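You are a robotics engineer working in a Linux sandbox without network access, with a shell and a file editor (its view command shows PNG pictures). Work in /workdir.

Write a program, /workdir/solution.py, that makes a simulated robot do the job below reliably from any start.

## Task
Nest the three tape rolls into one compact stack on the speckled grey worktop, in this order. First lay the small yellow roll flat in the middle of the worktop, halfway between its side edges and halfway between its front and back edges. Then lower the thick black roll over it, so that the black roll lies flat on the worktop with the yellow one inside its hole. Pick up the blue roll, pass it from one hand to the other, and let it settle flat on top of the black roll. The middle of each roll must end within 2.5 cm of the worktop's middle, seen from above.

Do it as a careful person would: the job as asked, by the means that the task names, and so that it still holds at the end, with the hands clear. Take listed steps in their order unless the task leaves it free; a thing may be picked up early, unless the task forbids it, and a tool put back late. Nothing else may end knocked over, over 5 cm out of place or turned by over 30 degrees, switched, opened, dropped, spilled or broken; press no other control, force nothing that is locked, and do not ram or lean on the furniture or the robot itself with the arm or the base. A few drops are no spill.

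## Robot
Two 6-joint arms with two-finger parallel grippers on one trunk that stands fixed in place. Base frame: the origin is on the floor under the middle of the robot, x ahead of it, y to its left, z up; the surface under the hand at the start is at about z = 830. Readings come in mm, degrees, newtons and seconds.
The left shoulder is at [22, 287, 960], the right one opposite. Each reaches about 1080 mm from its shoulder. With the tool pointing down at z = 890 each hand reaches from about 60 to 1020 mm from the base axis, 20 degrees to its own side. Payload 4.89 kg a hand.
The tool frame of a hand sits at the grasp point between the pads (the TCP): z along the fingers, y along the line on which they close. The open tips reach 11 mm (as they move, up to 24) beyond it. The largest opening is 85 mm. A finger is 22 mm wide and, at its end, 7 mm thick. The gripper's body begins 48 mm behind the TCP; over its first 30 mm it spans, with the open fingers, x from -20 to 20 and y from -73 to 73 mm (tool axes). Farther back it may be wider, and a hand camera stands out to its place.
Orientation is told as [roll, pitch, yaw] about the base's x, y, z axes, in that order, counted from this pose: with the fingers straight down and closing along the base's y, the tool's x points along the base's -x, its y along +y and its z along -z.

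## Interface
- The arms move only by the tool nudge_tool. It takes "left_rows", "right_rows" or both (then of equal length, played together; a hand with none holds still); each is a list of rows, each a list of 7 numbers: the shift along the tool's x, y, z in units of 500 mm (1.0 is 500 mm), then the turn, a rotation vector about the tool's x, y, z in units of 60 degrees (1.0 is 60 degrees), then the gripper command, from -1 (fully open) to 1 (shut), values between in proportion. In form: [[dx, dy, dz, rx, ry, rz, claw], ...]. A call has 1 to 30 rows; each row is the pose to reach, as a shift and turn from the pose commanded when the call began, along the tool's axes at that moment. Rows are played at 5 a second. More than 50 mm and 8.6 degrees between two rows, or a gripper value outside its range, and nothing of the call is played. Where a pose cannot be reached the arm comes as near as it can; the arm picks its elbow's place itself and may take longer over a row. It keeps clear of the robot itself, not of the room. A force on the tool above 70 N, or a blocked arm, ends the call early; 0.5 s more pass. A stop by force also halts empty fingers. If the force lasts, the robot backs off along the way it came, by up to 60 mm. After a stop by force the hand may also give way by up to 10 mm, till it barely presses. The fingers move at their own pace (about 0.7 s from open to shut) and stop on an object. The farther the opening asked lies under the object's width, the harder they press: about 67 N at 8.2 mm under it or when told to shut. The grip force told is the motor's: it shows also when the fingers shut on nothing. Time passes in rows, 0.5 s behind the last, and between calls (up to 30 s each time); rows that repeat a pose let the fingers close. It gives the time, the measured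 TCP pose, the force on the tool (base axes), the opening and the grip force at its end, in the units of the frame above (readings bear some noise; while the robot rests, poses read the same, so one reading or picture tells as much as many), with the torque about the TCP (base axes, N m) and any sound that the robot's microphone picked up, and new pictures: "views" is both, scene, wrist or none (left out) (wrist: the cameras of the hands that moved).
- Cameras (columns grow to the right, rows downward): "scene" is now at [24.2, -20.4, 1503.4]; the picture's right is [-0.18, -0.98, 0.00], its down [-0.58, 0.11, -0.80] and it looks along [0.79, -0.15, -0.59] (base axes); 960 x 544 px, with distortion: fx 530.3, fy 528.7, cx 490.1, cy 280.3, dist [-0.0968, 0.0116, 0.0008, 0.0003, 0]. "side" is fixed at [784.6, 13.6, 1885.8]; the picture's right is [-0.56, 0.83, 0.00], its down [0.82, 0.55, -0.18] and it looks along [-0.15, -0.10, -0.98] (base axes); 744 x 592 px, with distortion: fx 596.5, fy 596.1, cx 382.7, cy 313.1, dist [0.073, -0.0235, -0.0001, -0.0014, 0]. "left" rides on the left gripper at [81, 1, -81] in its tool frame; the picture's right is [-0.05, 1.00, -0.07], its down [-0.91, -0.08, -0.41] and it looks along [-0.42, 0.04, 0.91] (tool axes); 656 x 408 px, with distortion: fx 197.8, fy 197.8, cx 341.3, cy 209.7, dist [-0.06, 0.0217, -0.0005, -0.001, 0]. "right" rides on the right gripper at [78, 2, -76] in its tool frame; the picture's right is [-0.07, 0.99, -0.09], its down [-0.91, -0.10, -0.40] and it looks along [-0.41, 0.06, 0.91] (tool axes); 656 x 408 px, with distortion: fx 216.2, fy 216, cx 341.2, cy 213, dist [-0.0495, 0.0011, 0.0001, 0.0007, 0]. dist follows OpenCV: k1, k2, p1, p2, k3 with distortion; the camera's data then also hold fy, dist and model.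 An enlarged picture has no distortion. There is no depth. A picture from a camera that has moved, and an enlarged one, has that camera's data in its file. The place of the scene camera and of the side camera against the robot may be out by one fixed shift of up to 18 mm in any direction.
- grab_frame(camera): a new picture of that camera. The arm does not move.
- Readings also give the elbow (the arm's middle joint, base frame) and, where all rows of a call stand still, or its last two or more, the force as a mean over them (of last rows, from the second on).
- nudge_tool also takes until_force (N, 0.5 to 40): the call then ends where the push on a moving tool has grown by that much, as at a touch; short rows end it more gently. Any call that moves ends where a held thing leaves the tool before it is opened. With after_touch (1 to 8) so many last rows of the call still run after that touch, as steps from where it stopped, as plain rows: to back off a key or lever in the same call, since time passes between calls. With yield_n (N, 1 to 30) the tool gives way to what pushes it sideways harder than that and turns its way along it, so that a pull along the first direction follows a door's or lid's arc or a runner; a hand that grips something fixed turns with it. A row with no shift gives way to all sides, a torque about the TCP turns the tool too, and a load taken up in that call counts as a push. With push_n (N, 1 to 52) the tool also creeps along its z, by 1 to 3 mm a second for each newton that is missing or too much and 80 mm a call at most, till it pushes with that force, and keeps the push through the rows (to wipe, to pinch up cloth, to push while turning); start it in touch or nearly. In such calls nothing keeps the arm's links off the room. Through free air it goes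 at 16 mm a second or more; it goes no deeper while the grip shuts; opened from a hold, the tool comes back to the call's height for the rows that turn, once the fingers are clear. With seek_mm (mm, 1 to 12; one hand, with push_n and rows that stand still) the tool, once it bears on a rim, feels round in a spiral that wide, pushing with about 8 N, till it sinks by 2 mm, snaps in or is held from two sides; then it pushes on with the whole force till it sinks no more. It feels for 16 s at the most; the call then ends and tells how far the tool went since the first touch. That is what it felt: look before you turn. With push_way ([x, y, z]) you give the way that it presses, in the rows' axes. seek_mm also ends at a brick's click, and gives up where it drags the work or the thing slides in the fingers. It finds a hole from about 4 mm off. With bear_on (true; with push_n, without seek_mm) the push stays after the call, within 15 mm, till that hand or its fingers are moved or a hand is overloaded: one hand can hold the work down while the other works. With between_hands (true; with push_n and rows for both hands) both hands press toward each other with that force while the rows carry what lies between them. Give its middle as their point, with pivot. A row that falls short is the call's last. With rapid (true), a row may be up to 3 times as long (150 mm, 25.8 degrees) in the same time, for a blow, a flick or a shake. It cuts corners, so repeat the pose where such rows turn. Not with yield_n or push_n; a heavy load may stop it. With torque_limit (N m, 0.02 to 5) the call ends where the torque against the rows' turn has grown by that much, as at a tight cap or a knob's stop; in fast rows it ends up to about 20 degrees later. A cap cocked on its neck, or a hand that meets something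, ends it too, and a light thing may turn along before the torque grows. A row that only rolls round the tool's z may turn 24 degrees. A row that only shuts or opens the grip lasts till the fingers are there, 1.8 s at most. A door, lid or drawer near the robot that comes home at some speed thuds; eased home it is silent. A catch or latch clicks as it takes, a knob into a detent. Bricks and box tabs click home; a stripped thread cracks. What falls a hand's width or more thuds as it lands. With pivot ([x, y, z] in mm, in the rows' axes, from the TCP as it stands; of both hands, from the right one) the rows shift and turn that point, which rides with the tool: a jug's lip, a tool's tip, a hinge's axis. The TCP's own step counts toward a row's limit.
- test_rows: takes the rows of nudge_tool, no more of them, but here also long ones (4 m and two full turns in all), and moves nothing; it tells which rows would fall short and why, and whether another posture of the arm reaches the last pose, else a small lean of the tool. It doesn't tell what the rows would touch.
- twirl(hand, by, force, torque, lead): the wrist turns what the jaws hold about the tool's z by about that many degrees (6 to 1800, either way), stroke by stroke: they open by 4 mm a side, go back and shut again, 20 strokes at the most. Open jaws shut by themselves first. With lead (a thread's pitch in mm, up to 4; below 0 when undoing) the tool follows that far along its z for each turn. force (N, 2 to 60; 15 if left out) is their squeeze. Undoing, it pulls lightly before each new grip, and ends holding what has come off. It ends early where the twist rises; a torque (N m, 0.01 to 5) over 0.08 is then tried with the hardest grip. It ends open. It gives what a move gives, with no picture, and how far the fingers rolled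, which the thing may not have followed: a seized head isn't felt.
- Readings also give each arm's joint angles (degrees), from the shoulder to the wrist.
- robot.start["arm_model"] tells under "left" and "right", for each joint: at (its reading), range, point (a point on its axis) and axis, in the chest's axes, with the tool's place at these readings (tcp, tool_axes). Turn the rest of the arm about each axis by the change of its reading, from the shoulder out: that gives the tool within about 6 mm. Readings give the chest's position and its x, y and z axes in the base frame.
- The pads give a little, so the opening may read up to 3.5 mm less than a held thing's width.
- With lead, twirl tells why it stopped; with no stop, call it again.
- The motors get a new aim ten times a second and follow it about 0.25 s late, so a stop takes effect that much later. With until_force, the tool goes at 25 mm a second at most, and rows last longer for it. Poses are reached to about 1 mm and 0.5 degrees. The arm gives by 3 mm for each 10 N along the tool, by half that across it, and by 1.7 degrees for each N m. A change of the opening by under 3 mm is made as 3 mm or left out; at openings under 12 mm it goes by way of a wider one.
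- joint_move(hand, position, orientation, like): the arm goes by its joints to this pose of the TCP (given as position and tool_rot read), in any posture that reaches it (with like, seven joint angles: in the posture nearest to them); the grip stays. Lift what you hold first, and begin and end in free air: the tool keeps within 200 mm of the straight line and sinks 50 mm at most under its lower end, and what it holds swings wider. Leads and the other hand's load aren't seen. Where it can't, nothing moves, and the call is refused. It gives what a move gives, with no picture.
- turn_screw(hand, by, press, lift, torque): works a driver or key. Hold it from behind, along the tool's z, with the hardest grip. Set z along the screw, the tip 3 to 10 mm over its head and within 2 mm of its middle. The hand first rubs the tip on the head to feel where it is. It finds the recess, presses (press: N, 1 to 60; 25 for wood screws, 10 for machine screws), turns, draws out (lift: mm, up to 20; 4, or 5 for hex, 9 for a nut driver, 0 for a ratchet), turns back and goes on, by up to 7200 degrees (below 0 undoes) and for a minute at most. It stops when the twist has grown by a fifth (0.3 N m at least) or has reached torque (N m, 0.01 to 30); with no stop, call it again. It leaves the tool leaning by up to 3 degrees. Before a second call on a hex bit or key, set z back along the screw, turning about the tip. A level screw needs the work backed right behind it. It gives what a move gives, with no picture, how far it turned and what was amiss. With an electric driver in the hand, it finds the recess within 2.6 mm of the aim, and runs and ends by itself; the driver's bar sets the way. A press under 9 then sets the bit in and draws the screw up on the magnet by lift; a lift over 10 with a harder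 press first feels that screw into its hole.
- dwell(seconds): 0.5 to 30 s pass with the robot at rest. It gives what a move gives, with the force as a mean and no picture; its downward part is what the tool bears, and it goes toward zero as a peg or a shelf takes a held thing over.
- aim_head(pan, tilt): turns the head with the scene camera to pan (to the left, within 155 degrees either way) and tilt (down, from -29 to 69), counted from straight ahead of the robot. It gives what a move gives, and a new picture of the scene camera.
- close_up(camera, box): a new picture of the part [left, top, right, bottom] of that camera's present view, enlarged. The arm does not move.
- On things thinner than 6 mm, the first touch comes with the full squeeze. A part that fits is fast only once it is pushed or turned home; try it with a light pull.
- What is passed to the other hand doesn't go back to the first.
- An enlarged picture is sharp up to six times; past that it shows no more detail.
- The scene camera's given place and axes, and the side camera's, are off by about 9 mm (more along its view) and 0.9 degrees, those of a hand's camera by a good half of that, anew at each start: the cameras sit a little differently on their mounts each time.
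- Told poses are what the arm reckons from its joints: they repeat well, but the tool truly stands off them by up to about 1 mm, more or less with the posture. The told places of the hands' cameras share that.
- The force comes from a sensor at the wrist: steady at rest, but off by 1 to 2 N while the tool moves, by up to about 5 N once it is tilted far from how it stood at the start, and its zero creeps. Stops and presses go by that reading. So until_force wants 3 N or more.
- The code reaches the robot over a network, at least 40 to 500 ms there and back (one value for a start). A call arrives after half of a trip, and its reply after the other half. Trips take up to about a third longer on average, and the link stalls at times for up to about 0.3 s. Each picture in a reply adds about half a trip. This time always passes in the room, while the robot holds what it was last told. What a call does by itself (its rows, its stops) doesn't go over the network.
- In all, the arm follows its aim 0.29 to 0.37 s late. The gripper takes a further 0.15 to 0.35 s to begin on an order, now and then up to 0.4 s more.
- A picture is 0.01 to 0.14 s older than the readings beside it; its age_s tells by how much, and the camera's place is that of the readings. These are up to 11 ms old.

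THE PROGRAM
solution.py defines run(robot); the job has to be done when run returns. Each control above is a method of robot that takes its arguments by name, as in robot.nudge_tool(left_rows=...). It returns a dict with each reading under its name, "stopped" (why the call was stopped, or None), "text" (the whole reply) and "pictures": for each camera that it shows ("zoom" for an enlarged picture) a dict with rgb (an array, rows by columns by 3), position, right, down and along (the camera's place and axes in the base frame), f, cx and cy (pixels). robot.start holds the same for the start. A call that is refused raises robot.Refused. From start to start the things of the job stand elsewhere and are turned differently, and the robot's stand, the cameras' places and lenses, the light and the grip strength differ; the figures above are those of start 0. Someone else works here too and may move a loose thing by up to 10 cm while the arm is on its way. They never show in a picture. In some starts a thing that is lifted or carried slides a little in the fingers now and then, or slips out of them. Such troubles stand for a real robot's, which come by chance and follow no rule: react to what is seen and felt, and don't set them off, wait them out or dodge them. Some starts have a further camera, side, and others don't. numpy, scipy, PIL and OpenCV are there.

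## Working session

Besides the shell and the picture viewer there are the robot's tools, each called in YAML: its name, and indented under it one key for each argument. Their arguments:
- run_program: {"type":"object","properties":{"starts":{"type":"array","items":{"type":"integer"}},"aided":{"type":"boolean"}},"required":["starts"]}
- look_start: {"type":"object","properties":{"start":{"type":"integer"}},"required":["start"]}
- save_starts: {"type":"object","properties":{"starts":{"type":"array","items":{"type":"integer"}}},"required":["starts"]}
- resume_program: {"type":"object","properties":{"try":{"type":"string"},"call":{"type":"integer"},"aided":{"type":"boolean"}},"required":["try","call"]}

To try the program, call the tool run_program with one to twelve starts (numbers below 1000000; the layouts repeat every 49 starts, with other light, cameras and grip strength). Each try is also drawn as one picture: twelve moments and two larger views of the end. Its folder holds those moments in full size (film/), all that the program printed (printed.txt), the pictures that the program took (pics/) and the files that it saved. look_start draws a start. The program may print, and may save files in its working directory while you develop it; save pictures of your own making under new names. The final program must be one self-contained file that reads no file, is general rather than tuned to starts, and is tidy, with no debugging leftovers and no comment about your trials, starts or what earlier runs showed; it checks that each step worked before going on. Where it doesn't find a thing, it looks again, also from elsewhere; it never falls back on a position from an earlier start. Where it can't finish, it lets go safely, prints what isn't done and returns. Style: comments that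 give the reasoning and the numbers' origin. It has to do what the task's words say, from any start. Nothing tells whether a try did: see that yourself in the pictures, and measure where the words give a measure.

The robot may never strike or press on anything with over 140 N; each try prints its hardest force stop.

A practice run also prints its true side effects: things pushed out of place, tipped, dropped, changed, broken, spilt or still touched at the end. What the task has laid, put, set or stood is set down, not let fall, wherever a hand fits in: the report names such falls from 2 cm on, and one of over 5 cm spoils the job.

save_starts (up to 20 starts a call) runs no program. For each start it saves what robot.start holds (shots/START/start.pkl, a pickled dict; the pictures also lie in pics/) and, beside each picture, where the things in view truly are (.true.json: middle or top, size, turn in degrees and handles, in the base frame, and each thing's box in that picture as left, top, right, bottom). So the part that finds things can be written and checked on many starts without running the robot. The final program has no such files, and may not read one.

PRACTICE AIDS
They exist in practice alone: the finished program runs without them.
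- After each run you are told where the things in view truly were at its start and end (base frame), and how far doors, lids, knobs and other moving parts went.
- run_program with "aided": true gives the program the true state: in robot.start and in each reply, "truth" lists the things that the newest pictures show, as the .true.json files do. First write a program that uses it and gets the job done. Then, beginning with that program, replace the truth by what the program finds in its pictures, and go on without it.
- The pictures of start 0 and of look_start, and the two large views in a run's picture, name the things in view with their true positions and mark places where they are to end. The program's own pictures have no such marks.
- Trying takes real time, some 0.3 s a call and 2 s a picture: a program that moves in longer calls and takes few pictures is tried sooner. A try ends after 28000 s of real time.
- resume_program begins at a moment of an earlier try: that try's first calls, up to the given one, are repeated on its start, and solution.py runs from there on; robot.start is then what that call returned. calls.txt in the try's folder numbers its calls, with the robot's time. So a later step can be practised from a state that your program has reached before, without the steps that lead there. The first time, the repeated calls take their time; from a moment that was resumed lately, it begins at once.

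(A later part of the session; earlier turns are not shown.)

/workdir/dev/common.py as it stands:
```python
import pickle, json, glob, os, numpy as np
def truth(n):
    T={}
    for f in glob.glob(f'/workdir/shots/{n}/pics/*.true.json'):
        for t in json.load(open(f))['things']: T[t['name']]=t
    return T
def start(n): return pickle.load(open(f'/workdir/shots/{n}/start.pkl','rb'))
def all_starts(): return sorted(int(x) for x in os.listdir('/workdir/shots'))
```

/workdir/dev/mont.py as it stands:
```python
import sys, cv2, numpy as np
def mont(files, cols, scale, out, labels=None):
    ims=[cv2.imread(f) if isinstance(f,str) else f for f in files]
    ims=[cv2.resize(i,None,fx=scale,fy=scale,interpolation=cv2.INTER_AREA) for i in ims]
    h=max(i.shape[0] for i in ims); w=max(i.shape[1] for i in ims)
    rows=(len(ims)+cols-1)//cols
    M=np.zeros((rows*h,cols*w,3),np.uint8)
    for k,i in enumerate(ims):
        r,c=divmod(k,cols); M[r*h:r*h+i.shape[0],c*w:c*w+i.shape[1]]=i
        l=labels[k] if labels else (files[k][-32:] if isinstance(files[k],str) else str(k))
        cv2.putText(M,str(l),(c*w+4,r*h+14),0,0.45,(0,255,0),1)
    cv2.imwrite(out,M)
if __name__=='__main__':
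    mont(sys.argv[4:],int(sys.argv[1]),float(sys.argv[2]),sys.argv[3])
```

```bash
cd /workdir/dev; python3 -c "
from common import *
from scipy.spatial.transform import Rotation as Ro
for n in all_starts()[::3]:
    s=start(n); m=s['arm_model']['left']
    o=[]
    for h in ('left','right'):
        p=s['pictures'][h]
        R=Ro.from_euler('xyz',s[h+'_tool_rot'],degrees=True).as_matrix()@np.diag([-1,1,-1])
        o+= [np.round(R.T@(p['position']-s[h+'_position'])), np.round(R.T@p['along'],2), p['f'], p['rgb'].shape[:2]]
    print(n,s['chest position'],m['point'][0],*o,s['pictures']['scene']['f'],s['head pan, tilt'])
"; cd ..; python3 dev/mont.py 3 0.9 dev/m1.jpg shots/{1,6,9,17,23}/pics/000_right.png shots/{2,7,13,35}/pics/000_left.png
```

```text
0 [0.0, 0.2, 960.0] [60.0, 420.0, 0.0] [ 82.   2. -79.] [-0.42  0.04  0.91] 197.8 (408, 656) [ 78.   3. -75.] [-0.41  0.06  0.91] 216.2 (408, 656) 530.3 [-10.5, 36.4]
3 [-0.1, -0.0, 960.0] [60.0, 420.0, 0.0] [ 79.   4. -80.] [-0.37  0.06  0.93] 196.8 (408, 656) [ 76.  -3. -73.] [-0.4   0.01  0.92] 191.2 (408, 656) 492.4 [10.0, 44.1]
6 [0.1, 0.0, 960.2] [60.0, 420.0, 0.0] [ 80.   6. -76.] [-0.49  0.02  0.87] 179.1 (408, 656) [ 77.   4. -74.] [-0.47 -0.02  0.88] 163.3 (408, 656) 523.6 [-16.7, 47.3]
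9 [0.1, -0.1, 959.9] [60.0, 420.0, 0.0] [ 86.  -4. -77.] [-0.43  0.02  0.9 ] 232.4 (408, 656) [ 86.  -0. -78.] [-0.44  0.04  0.9 ] 170.9 (408, 656) 377.1 [2.2, 41.7]
12 [-0.1, 0.1, 960.1] [60.0, 420.0, 0.0] [ 84.   5. -74.] [-0.39  0.05  0.92] 179.8 (408, 656) [ 85.  -3. -78.] [-0.36 -0.02  0.93] 167.9 (408, 656) 513.8 [-3.9, 40.0]
15 [-0.1, 0.0, 959.8] [60.0, 420.0, 0.0] [ 80.   2. -75.] [-0.49 -0.01  0.87] 185.6 (408, 656) [ 75.  -2. -73.] [-0.43  0.05  0.9 ] 185.6 (408, 656) 468.1 [0.6, 45.4]
18 [0.1, 0.2, 959.9] [60.0, 420.0, 0.0] [ 80.   4. -76.] [-0.48 -0.04  0.88] 205.4 (408, 656) [ 80.  -1. -78.] [-0.5   0.03  0.86] 184.9 (408, 656) 389.9 [-3.1, 33.7]
21 [-0.0, 0.0, 960.0] [60.0, 420.0, 0.0] [ 84.   5. -75.] [-0.43 -0.06  0.9 ] 162.0 (408, 656) [ 84.   2. -79.] [-0.44 -0.03  0.9 ] 197.7 (408, 656) 498.1 [-9.3, 46.3]
24 [-0.1, 0.0, 959.9] [60.0, 420.0, 0.0] [ 78.  -2. -79.] [-0.42 -0.    0.91] 196.1 (408, 656) [ 77.  -1. -78.] [-0.43 -0.05  0.9 ] 221.5 (408, 656) 433.2 [11.3, 48.7]
27 [0.0, -0.1, 959.9] [60.0, 420.0, 0.0] [ 77.   4. -75.] [-0.47  0.07  0.88] 274.6 (408, 656) [ 83.  -4. -74.] [-0.47  0.07  0.88] 206.8 (408, 656) 427.4 [-3.1, 34.6]
30 [0.0, 0.0, 960.1] [60.0, 420.0, 0.0] [ 82.   6. -75.] [-0.38 -0.03  0.93] 168.2 (408, 656) [ 76.  -0. -73.] [-0.5  -0.06  0.86] 172.6 (408, 656) 457.6 [7.5, 35.2]
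33 [0.0, 0.2, 960.1] [60.0, 420.0, 0.0] [ 88.  -2. -79.] [-0.36  0.01  0.93] 188.0 (408, 656) [ 81.  -5. -76.] [-0.41  0.04  0.91] 156.8 (408, 656) 449.4 [15.3, 51.2]
36 [-0.2, -0.0, 959.8] [60.0, 420.0, 0.0] [ 86.   7. -80.] [-0.37 -0.01  0.93] 212.0 (408, 656) [ 82.   2. -79.] [-0.37  0.02  0.93] 212.2 (408, 656) 435.9 [-14.6, 42.4]
1000 [-0.1, 0.0, 960.0] [60.0, 420.0, 0.0] [ 78.   5. -73.] [-0.4  -0.05  0.92] 177.1 (408, 656) [ 79.   1. -79.] [-0.41  0.06  0.91] 231.4 (408, 656) 469.0 [-17.8, 35.6]
```

View /workdir/dev/m1.jpg

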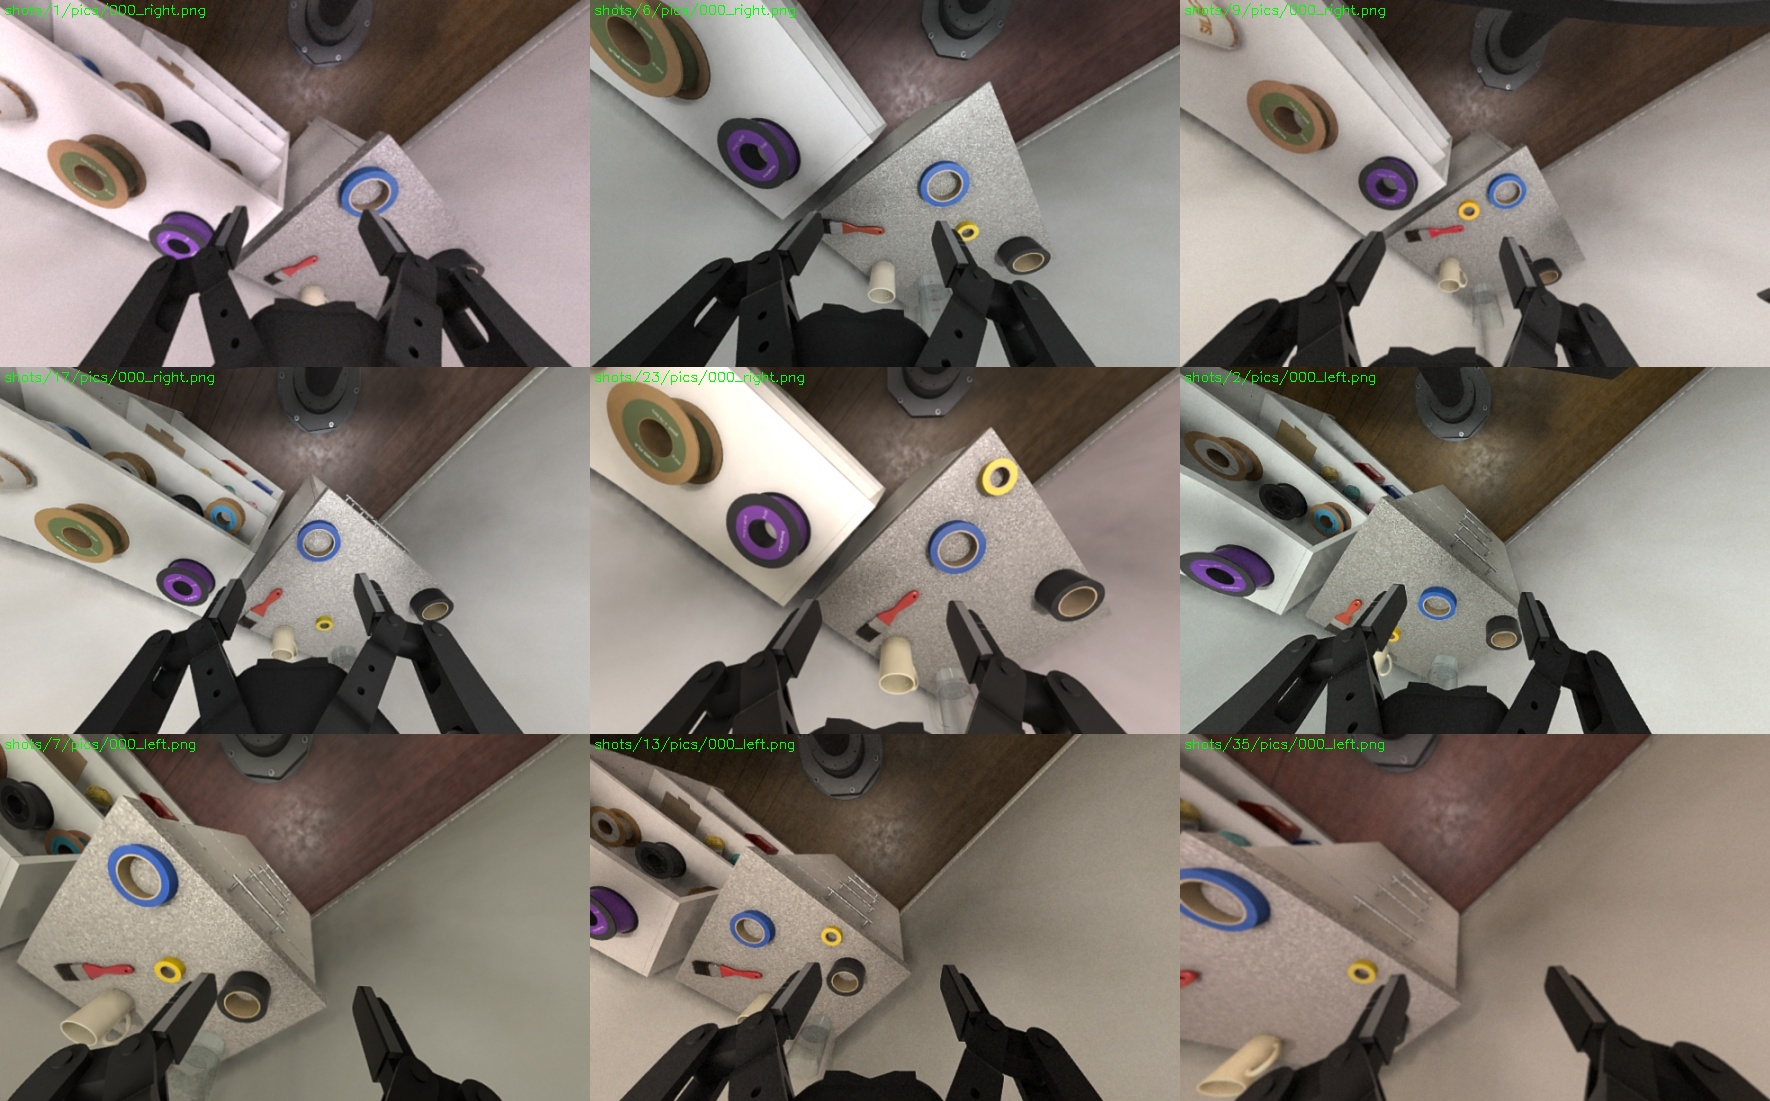

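```bash
cd /workdir/dev; cat > lib0.py <<'E'
import pickle, time
import cv2
import numpy as np
from scipy.spatial.transform import Rotation

def rot(v): return cv2.Rodrigues(np.asarray(v,float))[0]
def rotvec(R): return Rotation.from_matrix(R).as_rotvec()
FLIP=np.diag([1.,-1.,-1.])
def attitude(heading, lean, bank=0.0):
    return Rotation.from_euler('ZYX',[heading,-lean,bank],degrees=True).as_matrix()@FLIP
def angles_of(R):
    h,l,b=Rotation.from_matrix(R@FLIP).as_euler('ZYX',degrees=True); return np.array([h,-l,b])
def wrap(a): return (a+180)%360-180
class Kin:
    def __init__(s,start,side):
        m=start['arm_model'][side]; C=np.array(start['chest axes']).T; o=np.array(start['chest position'])
        s.use=[i for i,a in enumerate(m['axis']) if np.linalg.norm(a)>.5]
        s.at=np.array(m['at'])[s.use]; s.range=np.array(m['range'])[s.use]
        s.pt=np.array(m['point'])[s.use]@C.T+o; s.ax=np.array(m['axis'])[s.use]@C.T
        s.ax/=np.linalg.norm(s.ax,axis=1)[:,None]
        s.tcp=C@m['tcp']+o; s.R=C@np.array(m['tool_axes']).T
    def fk(s,q):
        R=np.eye(3); t=np.zeros(3); P=[];A=[]
        for p,a,d in zip(s.pt,s.ax,np.radians(q-s.at)):
            P.append(R@p+t);A.append(R@a)
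            J=rot(a*d); t=t+R@(p-J@p); R=R@J
        return R@s.tcp+t,R@s.R,np.array(P),np.array(A)
    def ik(s,p,R,q):
        q=np.array(q,float)
        for i in range(60):
            p0,R0,P,A=s.fk(q)
            e=np.r_[p-p0,200*cv2.Rodrigues(R@R0.T)[0].ravel()]
            if np.linalg.norm(e)<.3: return q
            J=np.r_[np.cross(A,p0-P).T,200*A.T]
            d=np.degrees(np.linalg.solve(J.T@J+25*np.eye(6),J.T@e))
            q+=d*min(1,25/abs(d).max()); q[2]=max(q[2],3)
        return None
class Bot:
    def __init__(s,robot):
        s.r=robot; s.last=robot.start; s.claw={'left':-1.,'right':-1.}
        s.kin={h:Kin(robot.start,h) for h in s.claw}
    def pose(s,h):
        return np.array(s.last[h+'_position'],float),Rotation.from_euler('xyz',s.last[h+'_tool_rot'],degrees=True).as_matrix()@np.diag([-1.,1,-1])
    def q(s,h): return np.array(s.last[h+'_joint angles'])[s.kin[h].use]
    def path(s,h,p,ang,n):
        p0,R0=s.pose(h); a0=angles_of(R0); a1=np.r_[ang,0][:3].astype(float)
        mid=-120 if h=='left' else 120
        a0[0]=mid+wrap(a0[0]-mid)
        if n is None: return int(max(1,np.ceil(np.linalg.norm(p-p0)/s.step),np.ceil(np.linalg.norm(a1-a0)/7.5)))
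        return [(p0+(p-p0)*t,attitude(*(a0+(a1-a0)*t))) for t in np.arange(1,n+1)/n]
    def rows(s,h,poses):
        p0,R0=s.pose(h)
        return [[*map(float,R0.T@(p-p0)/500),*map(float,np.degrees(rotvec(R0.T@R))/60),s.claw[h]] for p,R in poses]
    def move(s,goals,step=40,**kw):
        s.step=step
        goals={h:(np.array(g[0],float),g[1]) for h,g in goals.items()}
        n=max(s.path(h,*g,None) for h,g in goals.items())
        P={h:s.path(h,*g,n) for h,g in goals.items()}
        for i in range(0,n,18):
            s.last=s.r.nudge_tool(**{h+'_rows':s.rows(h,P[h][i:i+18]) for h in P},**kw)
            if s.last['stopped']: print('STOP',s.last['stopped']); break
        for h,g in goals.items():
            p,R=s.pose(h); print(h,'err',np.round(p-g[0],1),np.round(angles_of(R),1),s.q(h),s.last[h+'_contact_force'],s.last[h+'_torque'],s.last[h+'_finger_gap'],s.last['time_s'])
    def grip(s,h,mm):
        s.claw[h]=float(1-2*mm/85)
        s.last=s.r.nudge_tool(**{h+'_rows':[[0,0,0,0,0,0,s.claw[h]]]*3})
        print(h,'grip',mm,s.last[h+'_finger_gap'],s.last[h+'_gripper_force'],s.last[h+'_contact_force'],s.last[h+'_torque'],s.last['stopped'])
def project(c,P):
    d=np.asarray(P,float)-c['position']; z=d@c['along']; x=d@c['right']/z; y=d@c['down']/z
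    k1,k2,p1,p2,k3=c['dist'] if c.get('dist') is not None else [0]*5
    r=x*x+y*y; g=1+r*(k1+r*(k2+r*k3))
    return np.stack([c['f']*(x*g+2*p1*x*y+p2*(r+2*x*x))+c['cx'],c.get('fy',c['f'])*(y*g+p1*(r+2*y*y)+2*p2*x*y)+c['cy']],-1)
E
python3 -c "
from common import *; from lib0 import *
for n in all_starts()[:37]:
    s=start(n);T=truth(n); o=[]
    for name,dz,hs in (('hobby chest worktop',70,'left right'),('duct tape',70,'left'),('insulating tape',70,'left right')):
      for h in hs.split():
        if name not in T: continue
        k=Kin(s,h); p=np.array(T[name].get('top') or T[name]['centre'])+[0,0,dz]
        hd=np.degrees(np.arctan2(*(p-k.pt[0])[1::-1]))+(-5 if h=='left' else 5)
        for l in range(0,70,5):
            q0=k.at.copy(); q0[5]=165 if h=='left' else 165
            q=k.ik(p,attitude(hd,l),q0)
            if q is not None and q[2]>15: break
        o.append(f'{name[:4]} {h[0]} {l}')
    print(n,*o,sep=' | ')
print(q,hd)
"
cat lib0.py - > ../solution.py <<'E'
def run(robot):
    b=Bot(robot)
    print(robot.start['truth'])
    T={t['name']:t for t in robot.start['truth']}
    c=np.array(T['hobby chest worktop']['top'])
    S=[]
    def shot(cam,box=None):
        r=robot.grab_frame(camera=cam) if box is None else robot.close_up(camera=cam,box=[int(x) for x in box])
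        for k,p in r['pictures'].items():
            S.append((cam,p)); print(k,p['rgb'].shape,p['f'],p['cx'],p['cy'],p.get('fy'),p.get('dist'),box, p['position'])
        return r
    uv=project(robot.start['pictures']['scene'],c)
    r=shot('scene',[uv[0]-220,uv[1]-120,uv[0]+220,uv[1]+190]); print(r.keys(), r['text'])
    b.move({'left':([560,250,c[2]+250],(-90,0)),'right':([600,-300,c[2]+250],(90,0))})
    print(b.last['text'])
    uv=project(robot.start['pictures']['scene'],[560,220,c[2]+310])
    shot('scene',[uv[0]-100,uv[1]-90,uv[0]+100,uv[1]+90])
    b.move({'right':([c[0]-150,c[1],c[2]+120],(35,30))})
    shot('right'); shot('right',[200,50,460,250]); shot('scene'); shot('side')
    uv=project(robot.start['pictures']['side'],[c[0]-170,c[1],c[2]+190])
    shot('side',[uv[0]-100,uv[1]-90,uv[0]+100,uv[1]+90])
    b.move({'right':([c[0]-50,c[1],c[2]+250],(35,30))})
    shot('right'); shot('right',[0,0,656,408])
    pickle.dump(S,open('S.pkl','wb'))
E
```

```text
0 | hobb l 25 | hobb r 0 | duct l 5 | insu l 0 | insu r 0
1 | hobb l 25 | hobb r 30 | duct l 0 | insu l 0 | insu r 25
2 | hobb l 20 | hobb r 20 | duct l 0 | insu l 45 | insu r 25
3 | hobb l 0 | hobb r 0 | duct l 0 | insu l 0 | insu r 0
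4 | hobb l 20 | hobb r 10 | duct l 0 | insu l 35 | insu r 0
5 | hobb l 20 | hobb r 10 | duct l 5 | insu l 0 | insu r 0
6 | hobb l 40 | hobb r 0 | duct l 10 | insu l 15 | insu r 0
7 | hobb l 15 | hobb r 5 | duct l 0 | insu l 0 | insu r 0
8 | hobb l 15 | hobb r 15 | duct l 20 | insu l 0 | insu r 0
9 | hobb l 15 | hobb r 0 | duct l 10 | insu l 0 | insu r 0
10 | hobb l 20 | hobb r 10 | duct l 40 | insu l 0 | insu r 0
11 | hobb l 20 | hobb r 5 | duct l 0 | insu l 25 | insu r 30
12 | hobb l 25 | hobb r 20 | duct l 0 | insu l 25 | insu r 65
13 | hobb l 20 | hobb r 20 | duct l 0 | insu l 0 | insu r 5
14 | hobb l 15 | hobb r 5 | duct l 30 | insu l 0 | insu r 0
15 | hobb l 35 | hobb r 10 | duct l 10 | insu l 20 | insu r 0
16 | hobb l 20 | hobb r 0 | duct l 10 | insu l 0 | insu r 0
17 | hobb l 10 | hobb r 5 | duct l 0 | insu l 30 | insu r 15
18 | hobb l 25 | hobb r 0 | duct l 20 | insu l 5 | insu r 0
19 | hobb l 20 | hobb r 10 | duct l 40 | insu l 0 | insu r 0
20 | hobb l 30 | hobb r 0 | duct l 5 | insu l 0 | insu r 0
21 | hobb l 35 | hobb r 0 | duct l 20 | insu l 10 | insu r 0
22 | hobb l 5 | hobb r 5 | duct l 0 | insu l 0 | insu r 0
23 | hobb l 10 | hobb r 0 | duct l 0 | insu l 0 | insu r 0
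24 | hobb l 20 | hobb r 10 | duct l 0 | insu l 5 | insu r 0
25 | hobb l 55 | hobb r 0 | duct l 10 | insu l 0 | insu r 0
26 | hobb l 40 | hobb r 10 | duct l 30 | insu l 30 | insu r 20
27 | hobb l 30 | hobb r 5 | duct l 10 | insu l 5 | insu r 0
28 | hobb l 20 | hobb r 25 | duct l 0 | insu l 0 | insu r 0
29 | hobb l 20 | hobb r 5 | duct l 15 | insu l 0 | insu r 25
30 | hobb l 25 | hobb r 10 | duct l 0 | insu l 0 | insu r 0
31 | hobb l 20 | hobb r 20 | duct l 0 | insu l 0 | insu r 5
32 | hobb l 30 | hobb r 5 | duct l 35 | insu l 65 | insu r 15
33 | hobb l 25 | hobb r 5 | duct l 0 | insu l 40 | insu r 0
34 | hobb l 30 | hobb r 5 | duct l 10 | insu l 0 | insu r 0
35 | hobb l 35 | hobb r 5 | duct l 25 | insu l 0 | insu r 0
36 | hobb l 25 | hobb r 0 | duct l 0 | insu l 0 | insu r 0
[ 22.87085041  32.97830435  69.28046661 102.26342415  90.0026459
 164.37486946] 38.480254669712764
```

run_program:
  starts: [0]
  aided: true

```text
start 0: the program ran to its end; ended at 8 s after 12 calls; force stops 0; side effects: none; picture: runs/003_start0/film.png
truly, at the start (base frame, mm): insulating tape middle [647.0, -59.0, 839.0], turned -126.0 degrees; hobby chest worktop top [878.0, -162.0, 830.0], turned -138.0 degrees; duct tape middle [864.0, 19.0, 853.0], turned -134.0 degrees; masking tape middle [747.0, -115.0, 842.0], turned 43.0 degrees; purple filament spool middle [637.0, -592.0, 880.0], turned -125.0 degrees; paint brush middle [863.0, -354.0, 838.0], turned -67.0 degrees; green filament spool middle [495.0, -673.0, 880.0], turned -129.0 degrees; mug middle [1011.0, -275.0, 878.0], turned 84.0 degrees
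truly, at the end (base frame, mm): insulating tape middle [647.0, -59.0, 839.0], turned -126.0 degrees; hobby chest worktop top [878.0, -162.0, 830.0], turned -138.0 degrees; duct tape middle [864.0, 19.0, 853.0], turned -134.0 degrees; masking tape middle [747.0, -115.0, 842.0], turned 43.0 degrees; measuring jug middle [1038.0, -113.0, 894.0], turned -170.0 degrees; mug middle [1011.0, -275.0, 878.0], turned 84.0 degrees; paint brush middle [863.0, -354.0, 838.0], turned -67.0 degrees; top hobby chest drawer middle [836.0, -115.0, 710.0], slid to 0.0 (shut 0.0, open 424.0)
truly, parts that move: top hobby chest drawer slides from 0 (shut) to 424 (open) mm: 0 at the start, 0 to 0 on the way, 0 at the end; second hobby chest drawer slides from 0 (shut) to 424 (open) mm: 0 at the start, 0 to 0 on the way, 0 at the end
'1.70 times; it has an f, cx and cy of its own', 'truth', 'pictures']) 1.70 times; it has an f, cx and cy of its own
left err [-0.2 -0.1  0.3] [-89.9   0.1  -0.1] [ 4.   3.3 95.8 98.9 89.9 94.2] [-0.1, -0.6, 0.2] [0.06, -0.03, 0.02] 85.0 3.2
right err [-0.2  0.4 -0.5] [89.8 -0.   0.1] [-1.5  6.8 92.1 98.7 90.  88.7] [0.2, -0.7, 0.0] [0.07, -0.02, 0.01] 85.0 3.2
time_s: 3.2
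left_position: [559.8, 249.9, 1080.3]
left_tool_rot: [0.1, 0.1, 90.1]
left_contact_force: [-0.1, -0.6, 0.2]
left_torque: [0.06, -0.03, 0.02]
left_finger_gap: 85.0
left_gripper_force: 0.1
left_joint angles: [4.0, 3.3, 0.0, 95.8, 98.9, 89.9, 94.2]
left_elbow: [83.9, 410.9, 1383.9]
right_position: [599.8, -299.6, 1079.5]
right_tool_rot: [-0.1, 0.0, -90.2]
right_contact_force: [0.2, -0.7, 0.0]
right_torque: [0.07, -0.02, 0.01]
right_finger_gap: 85.0
right_gripper_force: 0.1
right_joint angles: [-1.5, 6.8, 0.0, 92.1, 98.7, 90.0, 88.7]
right_elbow: [110.1, -414.0, 1381.9]
left joints allow a turn about the tool's z of: [270.0, -80.0]
right joints allow a turn about the tool's z of: [80.0, -260.0]
chest position: [0.0, 0.1, 960.0]
chest axes: [[1.0, 0.0, 0.0], [0.0, 1.0, 0.0001], [0.0, -0.0001, 1.0]]
head pan, tilt: [-10.5, 36.4]
zoom (544, 960, 3) 1508.2 1326.8 258.5 None None [np.float64(105.51196828777074), np.float64(195.2403848286288), np.float64(305.51196828777074), np.float64(375.2403848286288)] [  24.1  -20.3 1503.4]
right err [-0.7 -0.1  0.5] [35.2 29.9  0.1] [  5.4  24.7 101.3 152.5  75.5 153.5] [-0.5, 0.2, -0.7] [-0.01, -0.15, -0.02] 85.0 5.9
right (408, 656, 3) 216.2 341.2 213.0 216.0 [-0.0495  0.0011  0.0001  0.0007  0.    ] None [ 753.9 -146.7 1054.2]
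zoom (412, 656, 3) 422.5 352.5 337.4 None None [200, 50, 460, 250] [ 753.9 -146.8 1054.2]
scene (544, 960, 3) 530.3 490.1 280.3 528.7 [-0.0968  0.0116  0.0008  0.0003  0.    ] None [  24.2  -20.4 1503.4]
side (592, 744, 3) 596.5 382.7 313.1 596.1 [ 0.073  -0.0235 -0.0001 -0.0014  0.    ] None [ 784.6   13.6 1885.8]
zoom (590, 744, 3) 1957.4 601.9 305.1 None None [np.float64(212.98513194110348), np.float64(220.3260946963149), np.float64(412.9851319411035), np.float64(400.3260946963149)] [ 784.6   13.6 1885.8]
right err [-0.8 -0.1  0.5] [35.  30.  -0.3] [  4.7  29.4  73.2 129.2  75.6 153.2] [-0.3, 0.2, -1.2] [0.01, -0.15, -0.05] 85.0 8.2
right (408, 656, 3) 216.2 341.2 213.0 216.0 [-0.0495  0.0011  0.0001  0.0007  0.    ] None [ 853.4 -146.9 1184.4]
zoom (412, 656, 3) 156.2 358.6 219.6 None None [0, 0, 656, 408] [ 853.3 -147.  1184.4]
```

```bash
cd /workdir; ls runs/003_start0 runs/003_start0/pics; cat runs/003_start0/calls.txt | cut -c1-200; python3 dev/mont.py 3 0.68 dev/m1.jpg $(ls runs/003_start0/pics/*.png | tail -9)
```

```text
runs/003_start0:
S.pkl
calls.txt
film
film.png
pics
printed.txt
solution.py

runs/003_start0/pics:
000_left.json
000_left.png
000_right.json
000_right.png
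000_scene.json
000_scene.png
000_side.json
000_side.png
001_zoom.json
001_zoom.png
003_zoom.json
003_zoom.png
006_right.json
006_right.png
007_zoom.json
007_zoom.png
008_scene.json
008_scene.png
009_side.json
009_side.png
010_zoom.json
010_zoom.png
012_right.json
012_right.png
013_zoom.json
013_zoom.png
1 0.1 s close_up
2 3.2 s nudge_tool
3 3.3 s close_up
4 5.9 s nudge_tool
5 6.0 s grab_frame
6 6.2 s close_up
7 6.3 s grab_frame
8 6.4 s grab_frame
9 6.5 s close_up
10 8.2 s nudge_tool
11 8.3 s grab_frame
12 8.3 s close_up
```

View /workdir/dev/m1.jpg

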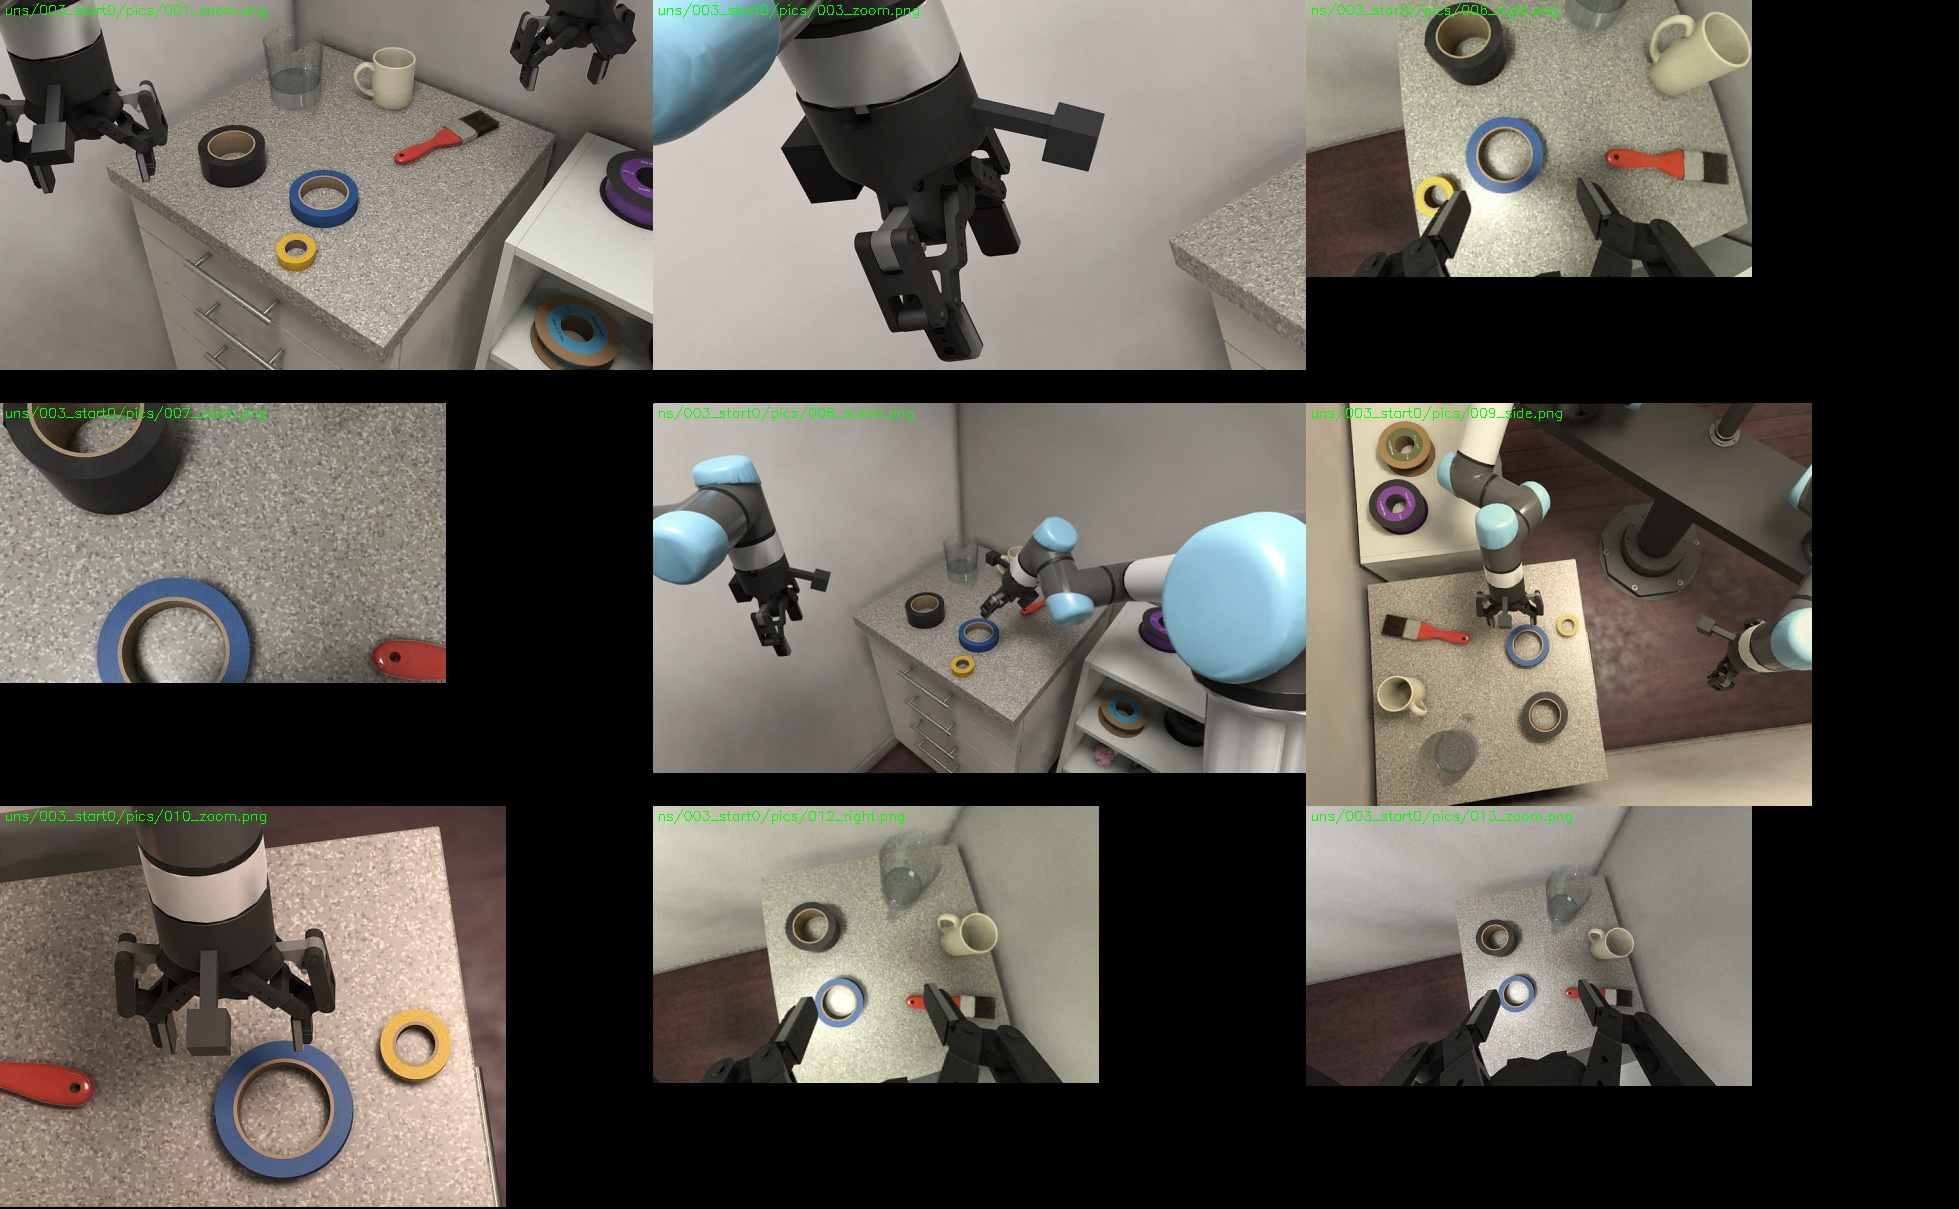

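```bash
cd /workdir/dev; cat > t1.py <<'E'
from common import *; from lib0 import *
from mont import mont
S=pickle.load(open('../runs/003_start0/S.pkl','rb'))
c=S[1][1]
def cv(c): return c['rgb'][...,::-1].copy()
p=np.array([559.8,249.9,1080.3]);R=attitude(-90,0)
outs=[]
for yy in (0,):
    X,Z=np.meshgrid(np.arange(-120,130,1/3),np.arange(-200,40,1/3))
    P=p+np.stack([X,X*0+yy,Z],-1)@R.T
    uv=project(c,P).astype(np.float32); im=cv2.remap(cv(c),uv[...,0],uv[...,1],1)
    im=(255*(im/255)**.6).astype(np.uint8)
    for x in range(-120,130,20): cv2.line(im,((x+120)*3,0),((x+120)*3,800),(0,200,0) if x else (0,0,255),1)
    for z in range(-200,40,20): cv2.line(im,(0,(z+200)*3),(800,(z+200)*3),(0,200,0) if z else (0,0,255),1)
    outs.append(im)
for n,cam in ((2,'scene'),(30,'side')):
    s=start(n);T=truth(n)['hobby chest worktop'];c=s['pictures'][cam]
    a=np.radians(T['yaw']);u=np.array([np.cos(a),np.sin(a),0]);v=np.array([-np.sin(a),np.cos(a),0])
    U,V=np.meshgrid(np.arange(-600,200,2.),np.arange(-200,1240,2.))
    P=np.array([*T['top'][:2],0])+U[...,None]*u+V[...,None]*v
    uv=project(c,P).astype(np.float32); im=cv2.remap(cv(c),uv[...,0],uv[...,1],1)
    for d in (0,50,100,150):
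        x=int((600-T['size'][0]/2-d)/2); cv2.line(im,(x,0),(x,800),(0,255,0),1)
    outs.append(im)
cv2.imwrite('m1.jpg',np.hstack([o[:720] for o in outs]))
E
python3 t1.py
```

```text
(no output)
```

View /workdir/dev/m1.jpg

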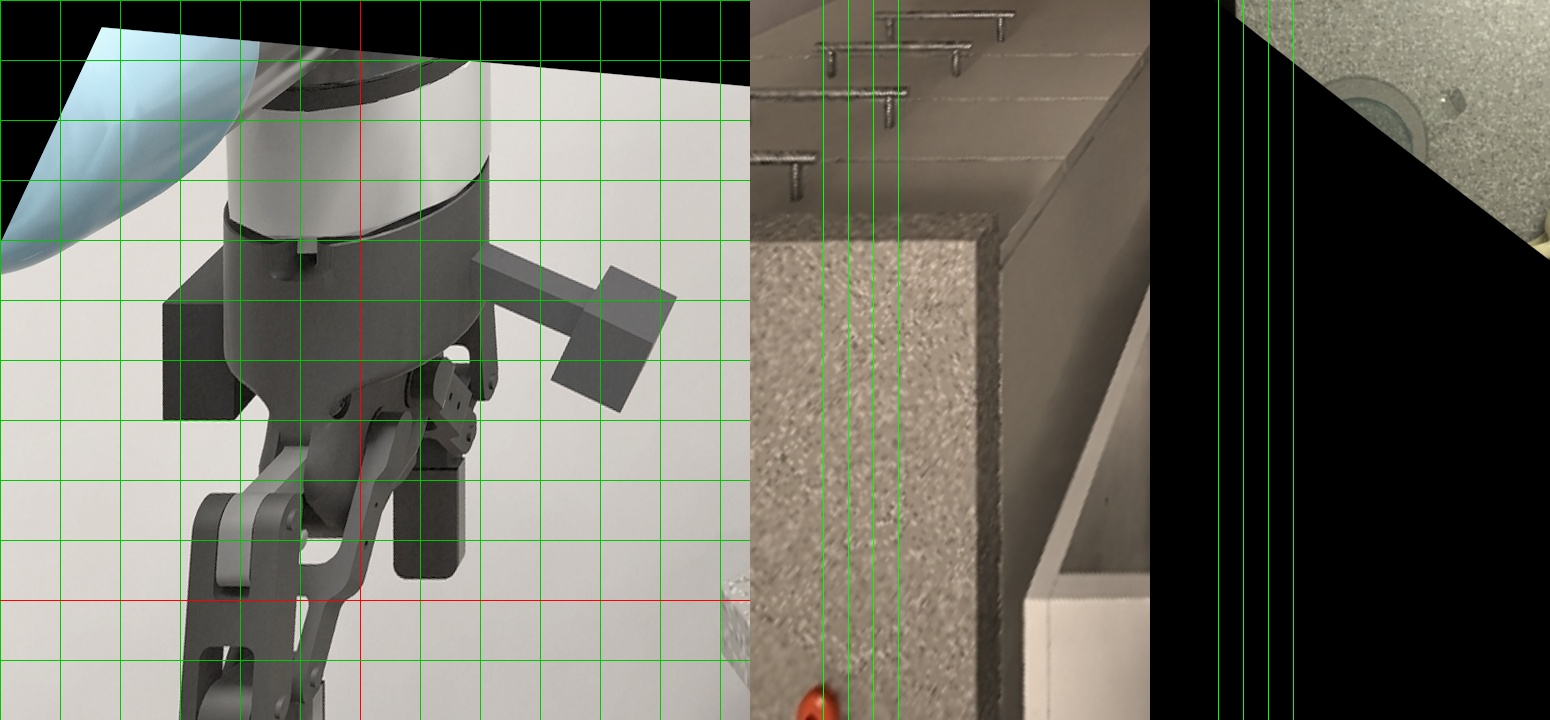

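```bash
cd /workdir/dev; cat > t1.py <<'E'
from common import *; from lib0 import *
def cv(c): return c['rgb'][...,::-1].copy()
outs=[]
for n,cam in ((2,'scene'),(2,'side'),(7,'scene'),(13,'left'),(1,'scene'),(23,'right')):
    s=start(n);T=truth(n)['hobby chest worktop'];c=s['pictures'][cam]
    a=np.radians(T['yaw']);u=np.array([np.cos(a),np.sin(a),0]);v=-np.array([-np.sin(a),np.cos(a),0])
    U,V=np.meshgrid(np.arange(-600,-200,2.),np.arange(200,900,2.))
    P=np.array([*T['top'][:2],0])+U[...,None]*u+V[...,None]*v
    uv=project(c,P).astype(np.float32); im=cv2.remap(cv(c),uv[...,0],uv[...,1],1)
    for d in (0,50,100,150):
        x=int((600-T['size'][0]/2-d)/2); cv2.line(im,(x,0),(x,800),(0,255,0),1)
    outs.append(im)
cv2.imwrite('m1.jpg',np.hstack([o[:720] for o in outs]))
E
python3 t1.py
```

```text
(no output)
```

View /workdir/dev/m1.jpg

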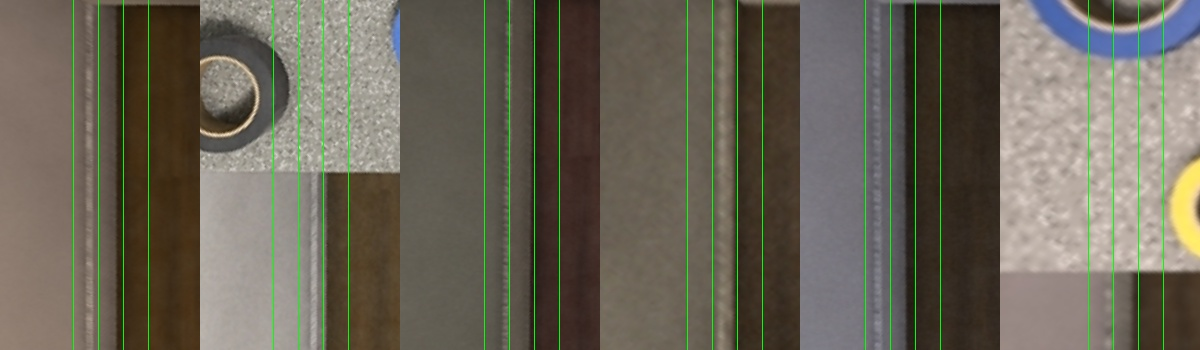

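```bash
cd /workdir/dev; cat > aided1.py <<'E'
def reach(gap): return 10.5+np.sqrt(57.1**2-(gap/2-4.9)**2)-43
def tcp_for(top,heading,lean,side,rad,gap,depth):
    R=attitude(heading,lean); t=np.radians(lean)
    G=np.array(top,float)+R[:,1]*side*rad-[0,0,6]
    d=(depth-6-10*abs(np.sin(t)))/np.cos(t)
    return G+R[:,2]*(d-reach(gap))
def run(robot):
    b=Bot(robot); T={}; S=[]
    def upd(r):
        for t in r.get('truth',[]): T[t['name']]=t
    upd(robot.start)
    c=np.array(T['hobby chest worktop']['top']); up=np.array([0,0,1.])
    def shot(tag,cam,at=None,rad=80):
        if at is None: r=robot.grab_frame(camera=cam)
        else:
            p=robot.grab_frame(camera=cam)['pictures'][cam] if cam!='scene' else robot.start['pictures']['scene']
            uv=project(p,np.array(at)+rad*np.array([[np.cos(a),np.sin(a),0] for a in np.arange(0,6.2,.5)]))
            H,W=p['rgb'].shape[:2]
            r=robot.close_up(camera=cam,box=[int(x) for x in np.clip(np.r_[uv.min(0),uv.max(0)],0,[W,H,W,H])])
        upd(r)
        for k,p in r['pictures'].items(): S.append(dict(tag=tag,cam=cam,pic=p,truth=dict(T),last={k:v for k,v in b.last.items() if k!='pictures'}))
        print(tag,[(t['name'][:4],t['centre'],t['tilt']) for t in r['truth'] if 'tape' in t['name']])
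    def head(h,p,extra=5): return np.degrees(np.arctan2(*(np.array(p)-b.kin[h].pt[0])[1::-1]))+(-extra if h=='left' else extra)
    def top(n): return np.array([*T[n]['centre'][:2],T[n]['centre'][2]+T[n]['size'][2]/2])
    def pick(h,n,lean,side,depth,hd=None):
        D=T[n]['size'][0]; g=(side,.415*D,.17*D if side else D,depth)
        b.claw[h]=1-2*(44 if side else 85)/85
        hd=head(h,top(n)) if hd is None else hd
        b.move({h:(tcp_for(top(n),hd,lean,*g)+up*150,(hd,lean))})
        b.move({h:(tcp_for(top(n),hd,lean,*g)+up*50,(hd,lean))})
        shot('pre '+n,h,top(n))
        p=tcp_for(top(n),hd,lean,*g)
        b.move({h:(p+up*50,(hd,lean))}); b.move({h:(p,(hd,lean))},until_force=8)
        b.grip(h,0); shot('grip '+n,h,top(n))
        b.move({h:(p+up*60,(hd,lean))},step=15); shot('held '+n,h,top(n)+up*60); shot('held '+n,'scene',top(n),120)
        return g
    def place(h,n,lean,g,z):
        hd=head(h,c); t=c+up*(z+T[n]['size'][2]); p=tcp_for(t,hd,lean,*g)
        b.move({h:(p+up*40,(hd,lean))},step=25); shot('over '+n,h,t+up*40); shot('over '+n,'scene',top(n),120)
        b.move({h:(p-up*5,(hd,lean))},step=3,until_force=4); print(b.last['text'][:200])
        b.grip(h,40 if g[0] else 85); shot('rel '+n,h,t)
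        b.move({h:(p+up*50-attitude(hd,lean)[:,2]*20,(hd,lean))},step=15); shot('done '+n,h,t)
    def park(h):
        s=1 if h=='left' else -1
        b.move({h:([520,300*s,c[2]+220],(-60*s,10))})
    park('left');park('right')
    g=pick('right','insulating tape',15,0,14); place('right','insulating tape',15,g,0); park('right')
    g=pick('left','duct tape',40,1,23); place('left','duct tape',40,g,0)
    n='masking tape'
    g=pick('left',n,25,1,20)
    H=np.array([c[0]-200,c[1],c[2]+90])
    b.move({'left':(tcp_for(H,-90,25,*g),(-90,25))},step=25)
    shot('ho','left',H)
    for lean in (10,20,30,40):
      for hd in (45,60,75,90,105):
        p=tcp_for(H,hd,lean,*g); b.claw['right']=0.
        r=robot.test_rows(right_rows=b.rows('right',[(p-attitude(hd,lean)[:,2]*d,attitude(hd,lean)) for d in (120,80,40,20,0)]))
        print(lean,hd,r['text'][:300])
    print(r.keys())
    hd,lean=90,35
    p=tcp_for(top(n),hd,lean,*g); z=attitude(hd,lean)[:,2]
    b.move({'right':(p-z*100,(hd,lean))}); b.move({'right':(p-z*45,(hd,lean))})
    shot('ho','right',H)
    b.move({'right':(p,(hd,lean))},until_force=8); shot('ho','scene',H+up*40,160); shot('ho','side',H+up*40,160)
    b.grip('right',0); shot('ho2','right',H); b.grip('left',42)
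    p,R=b.pose('left'); b.move({'left':(p-R[:,2]*100,(-90,25))},step=15); park('left')
    shot('ho3','right',H)
    place('right',n,lean,g,T['duct tape']['size'][2]); park('right')
    pickle.dump(S,open('S.pkl','wb'))
E
cat lib0.py aided1.py > ../solution.py
```

```text
(no output)
```

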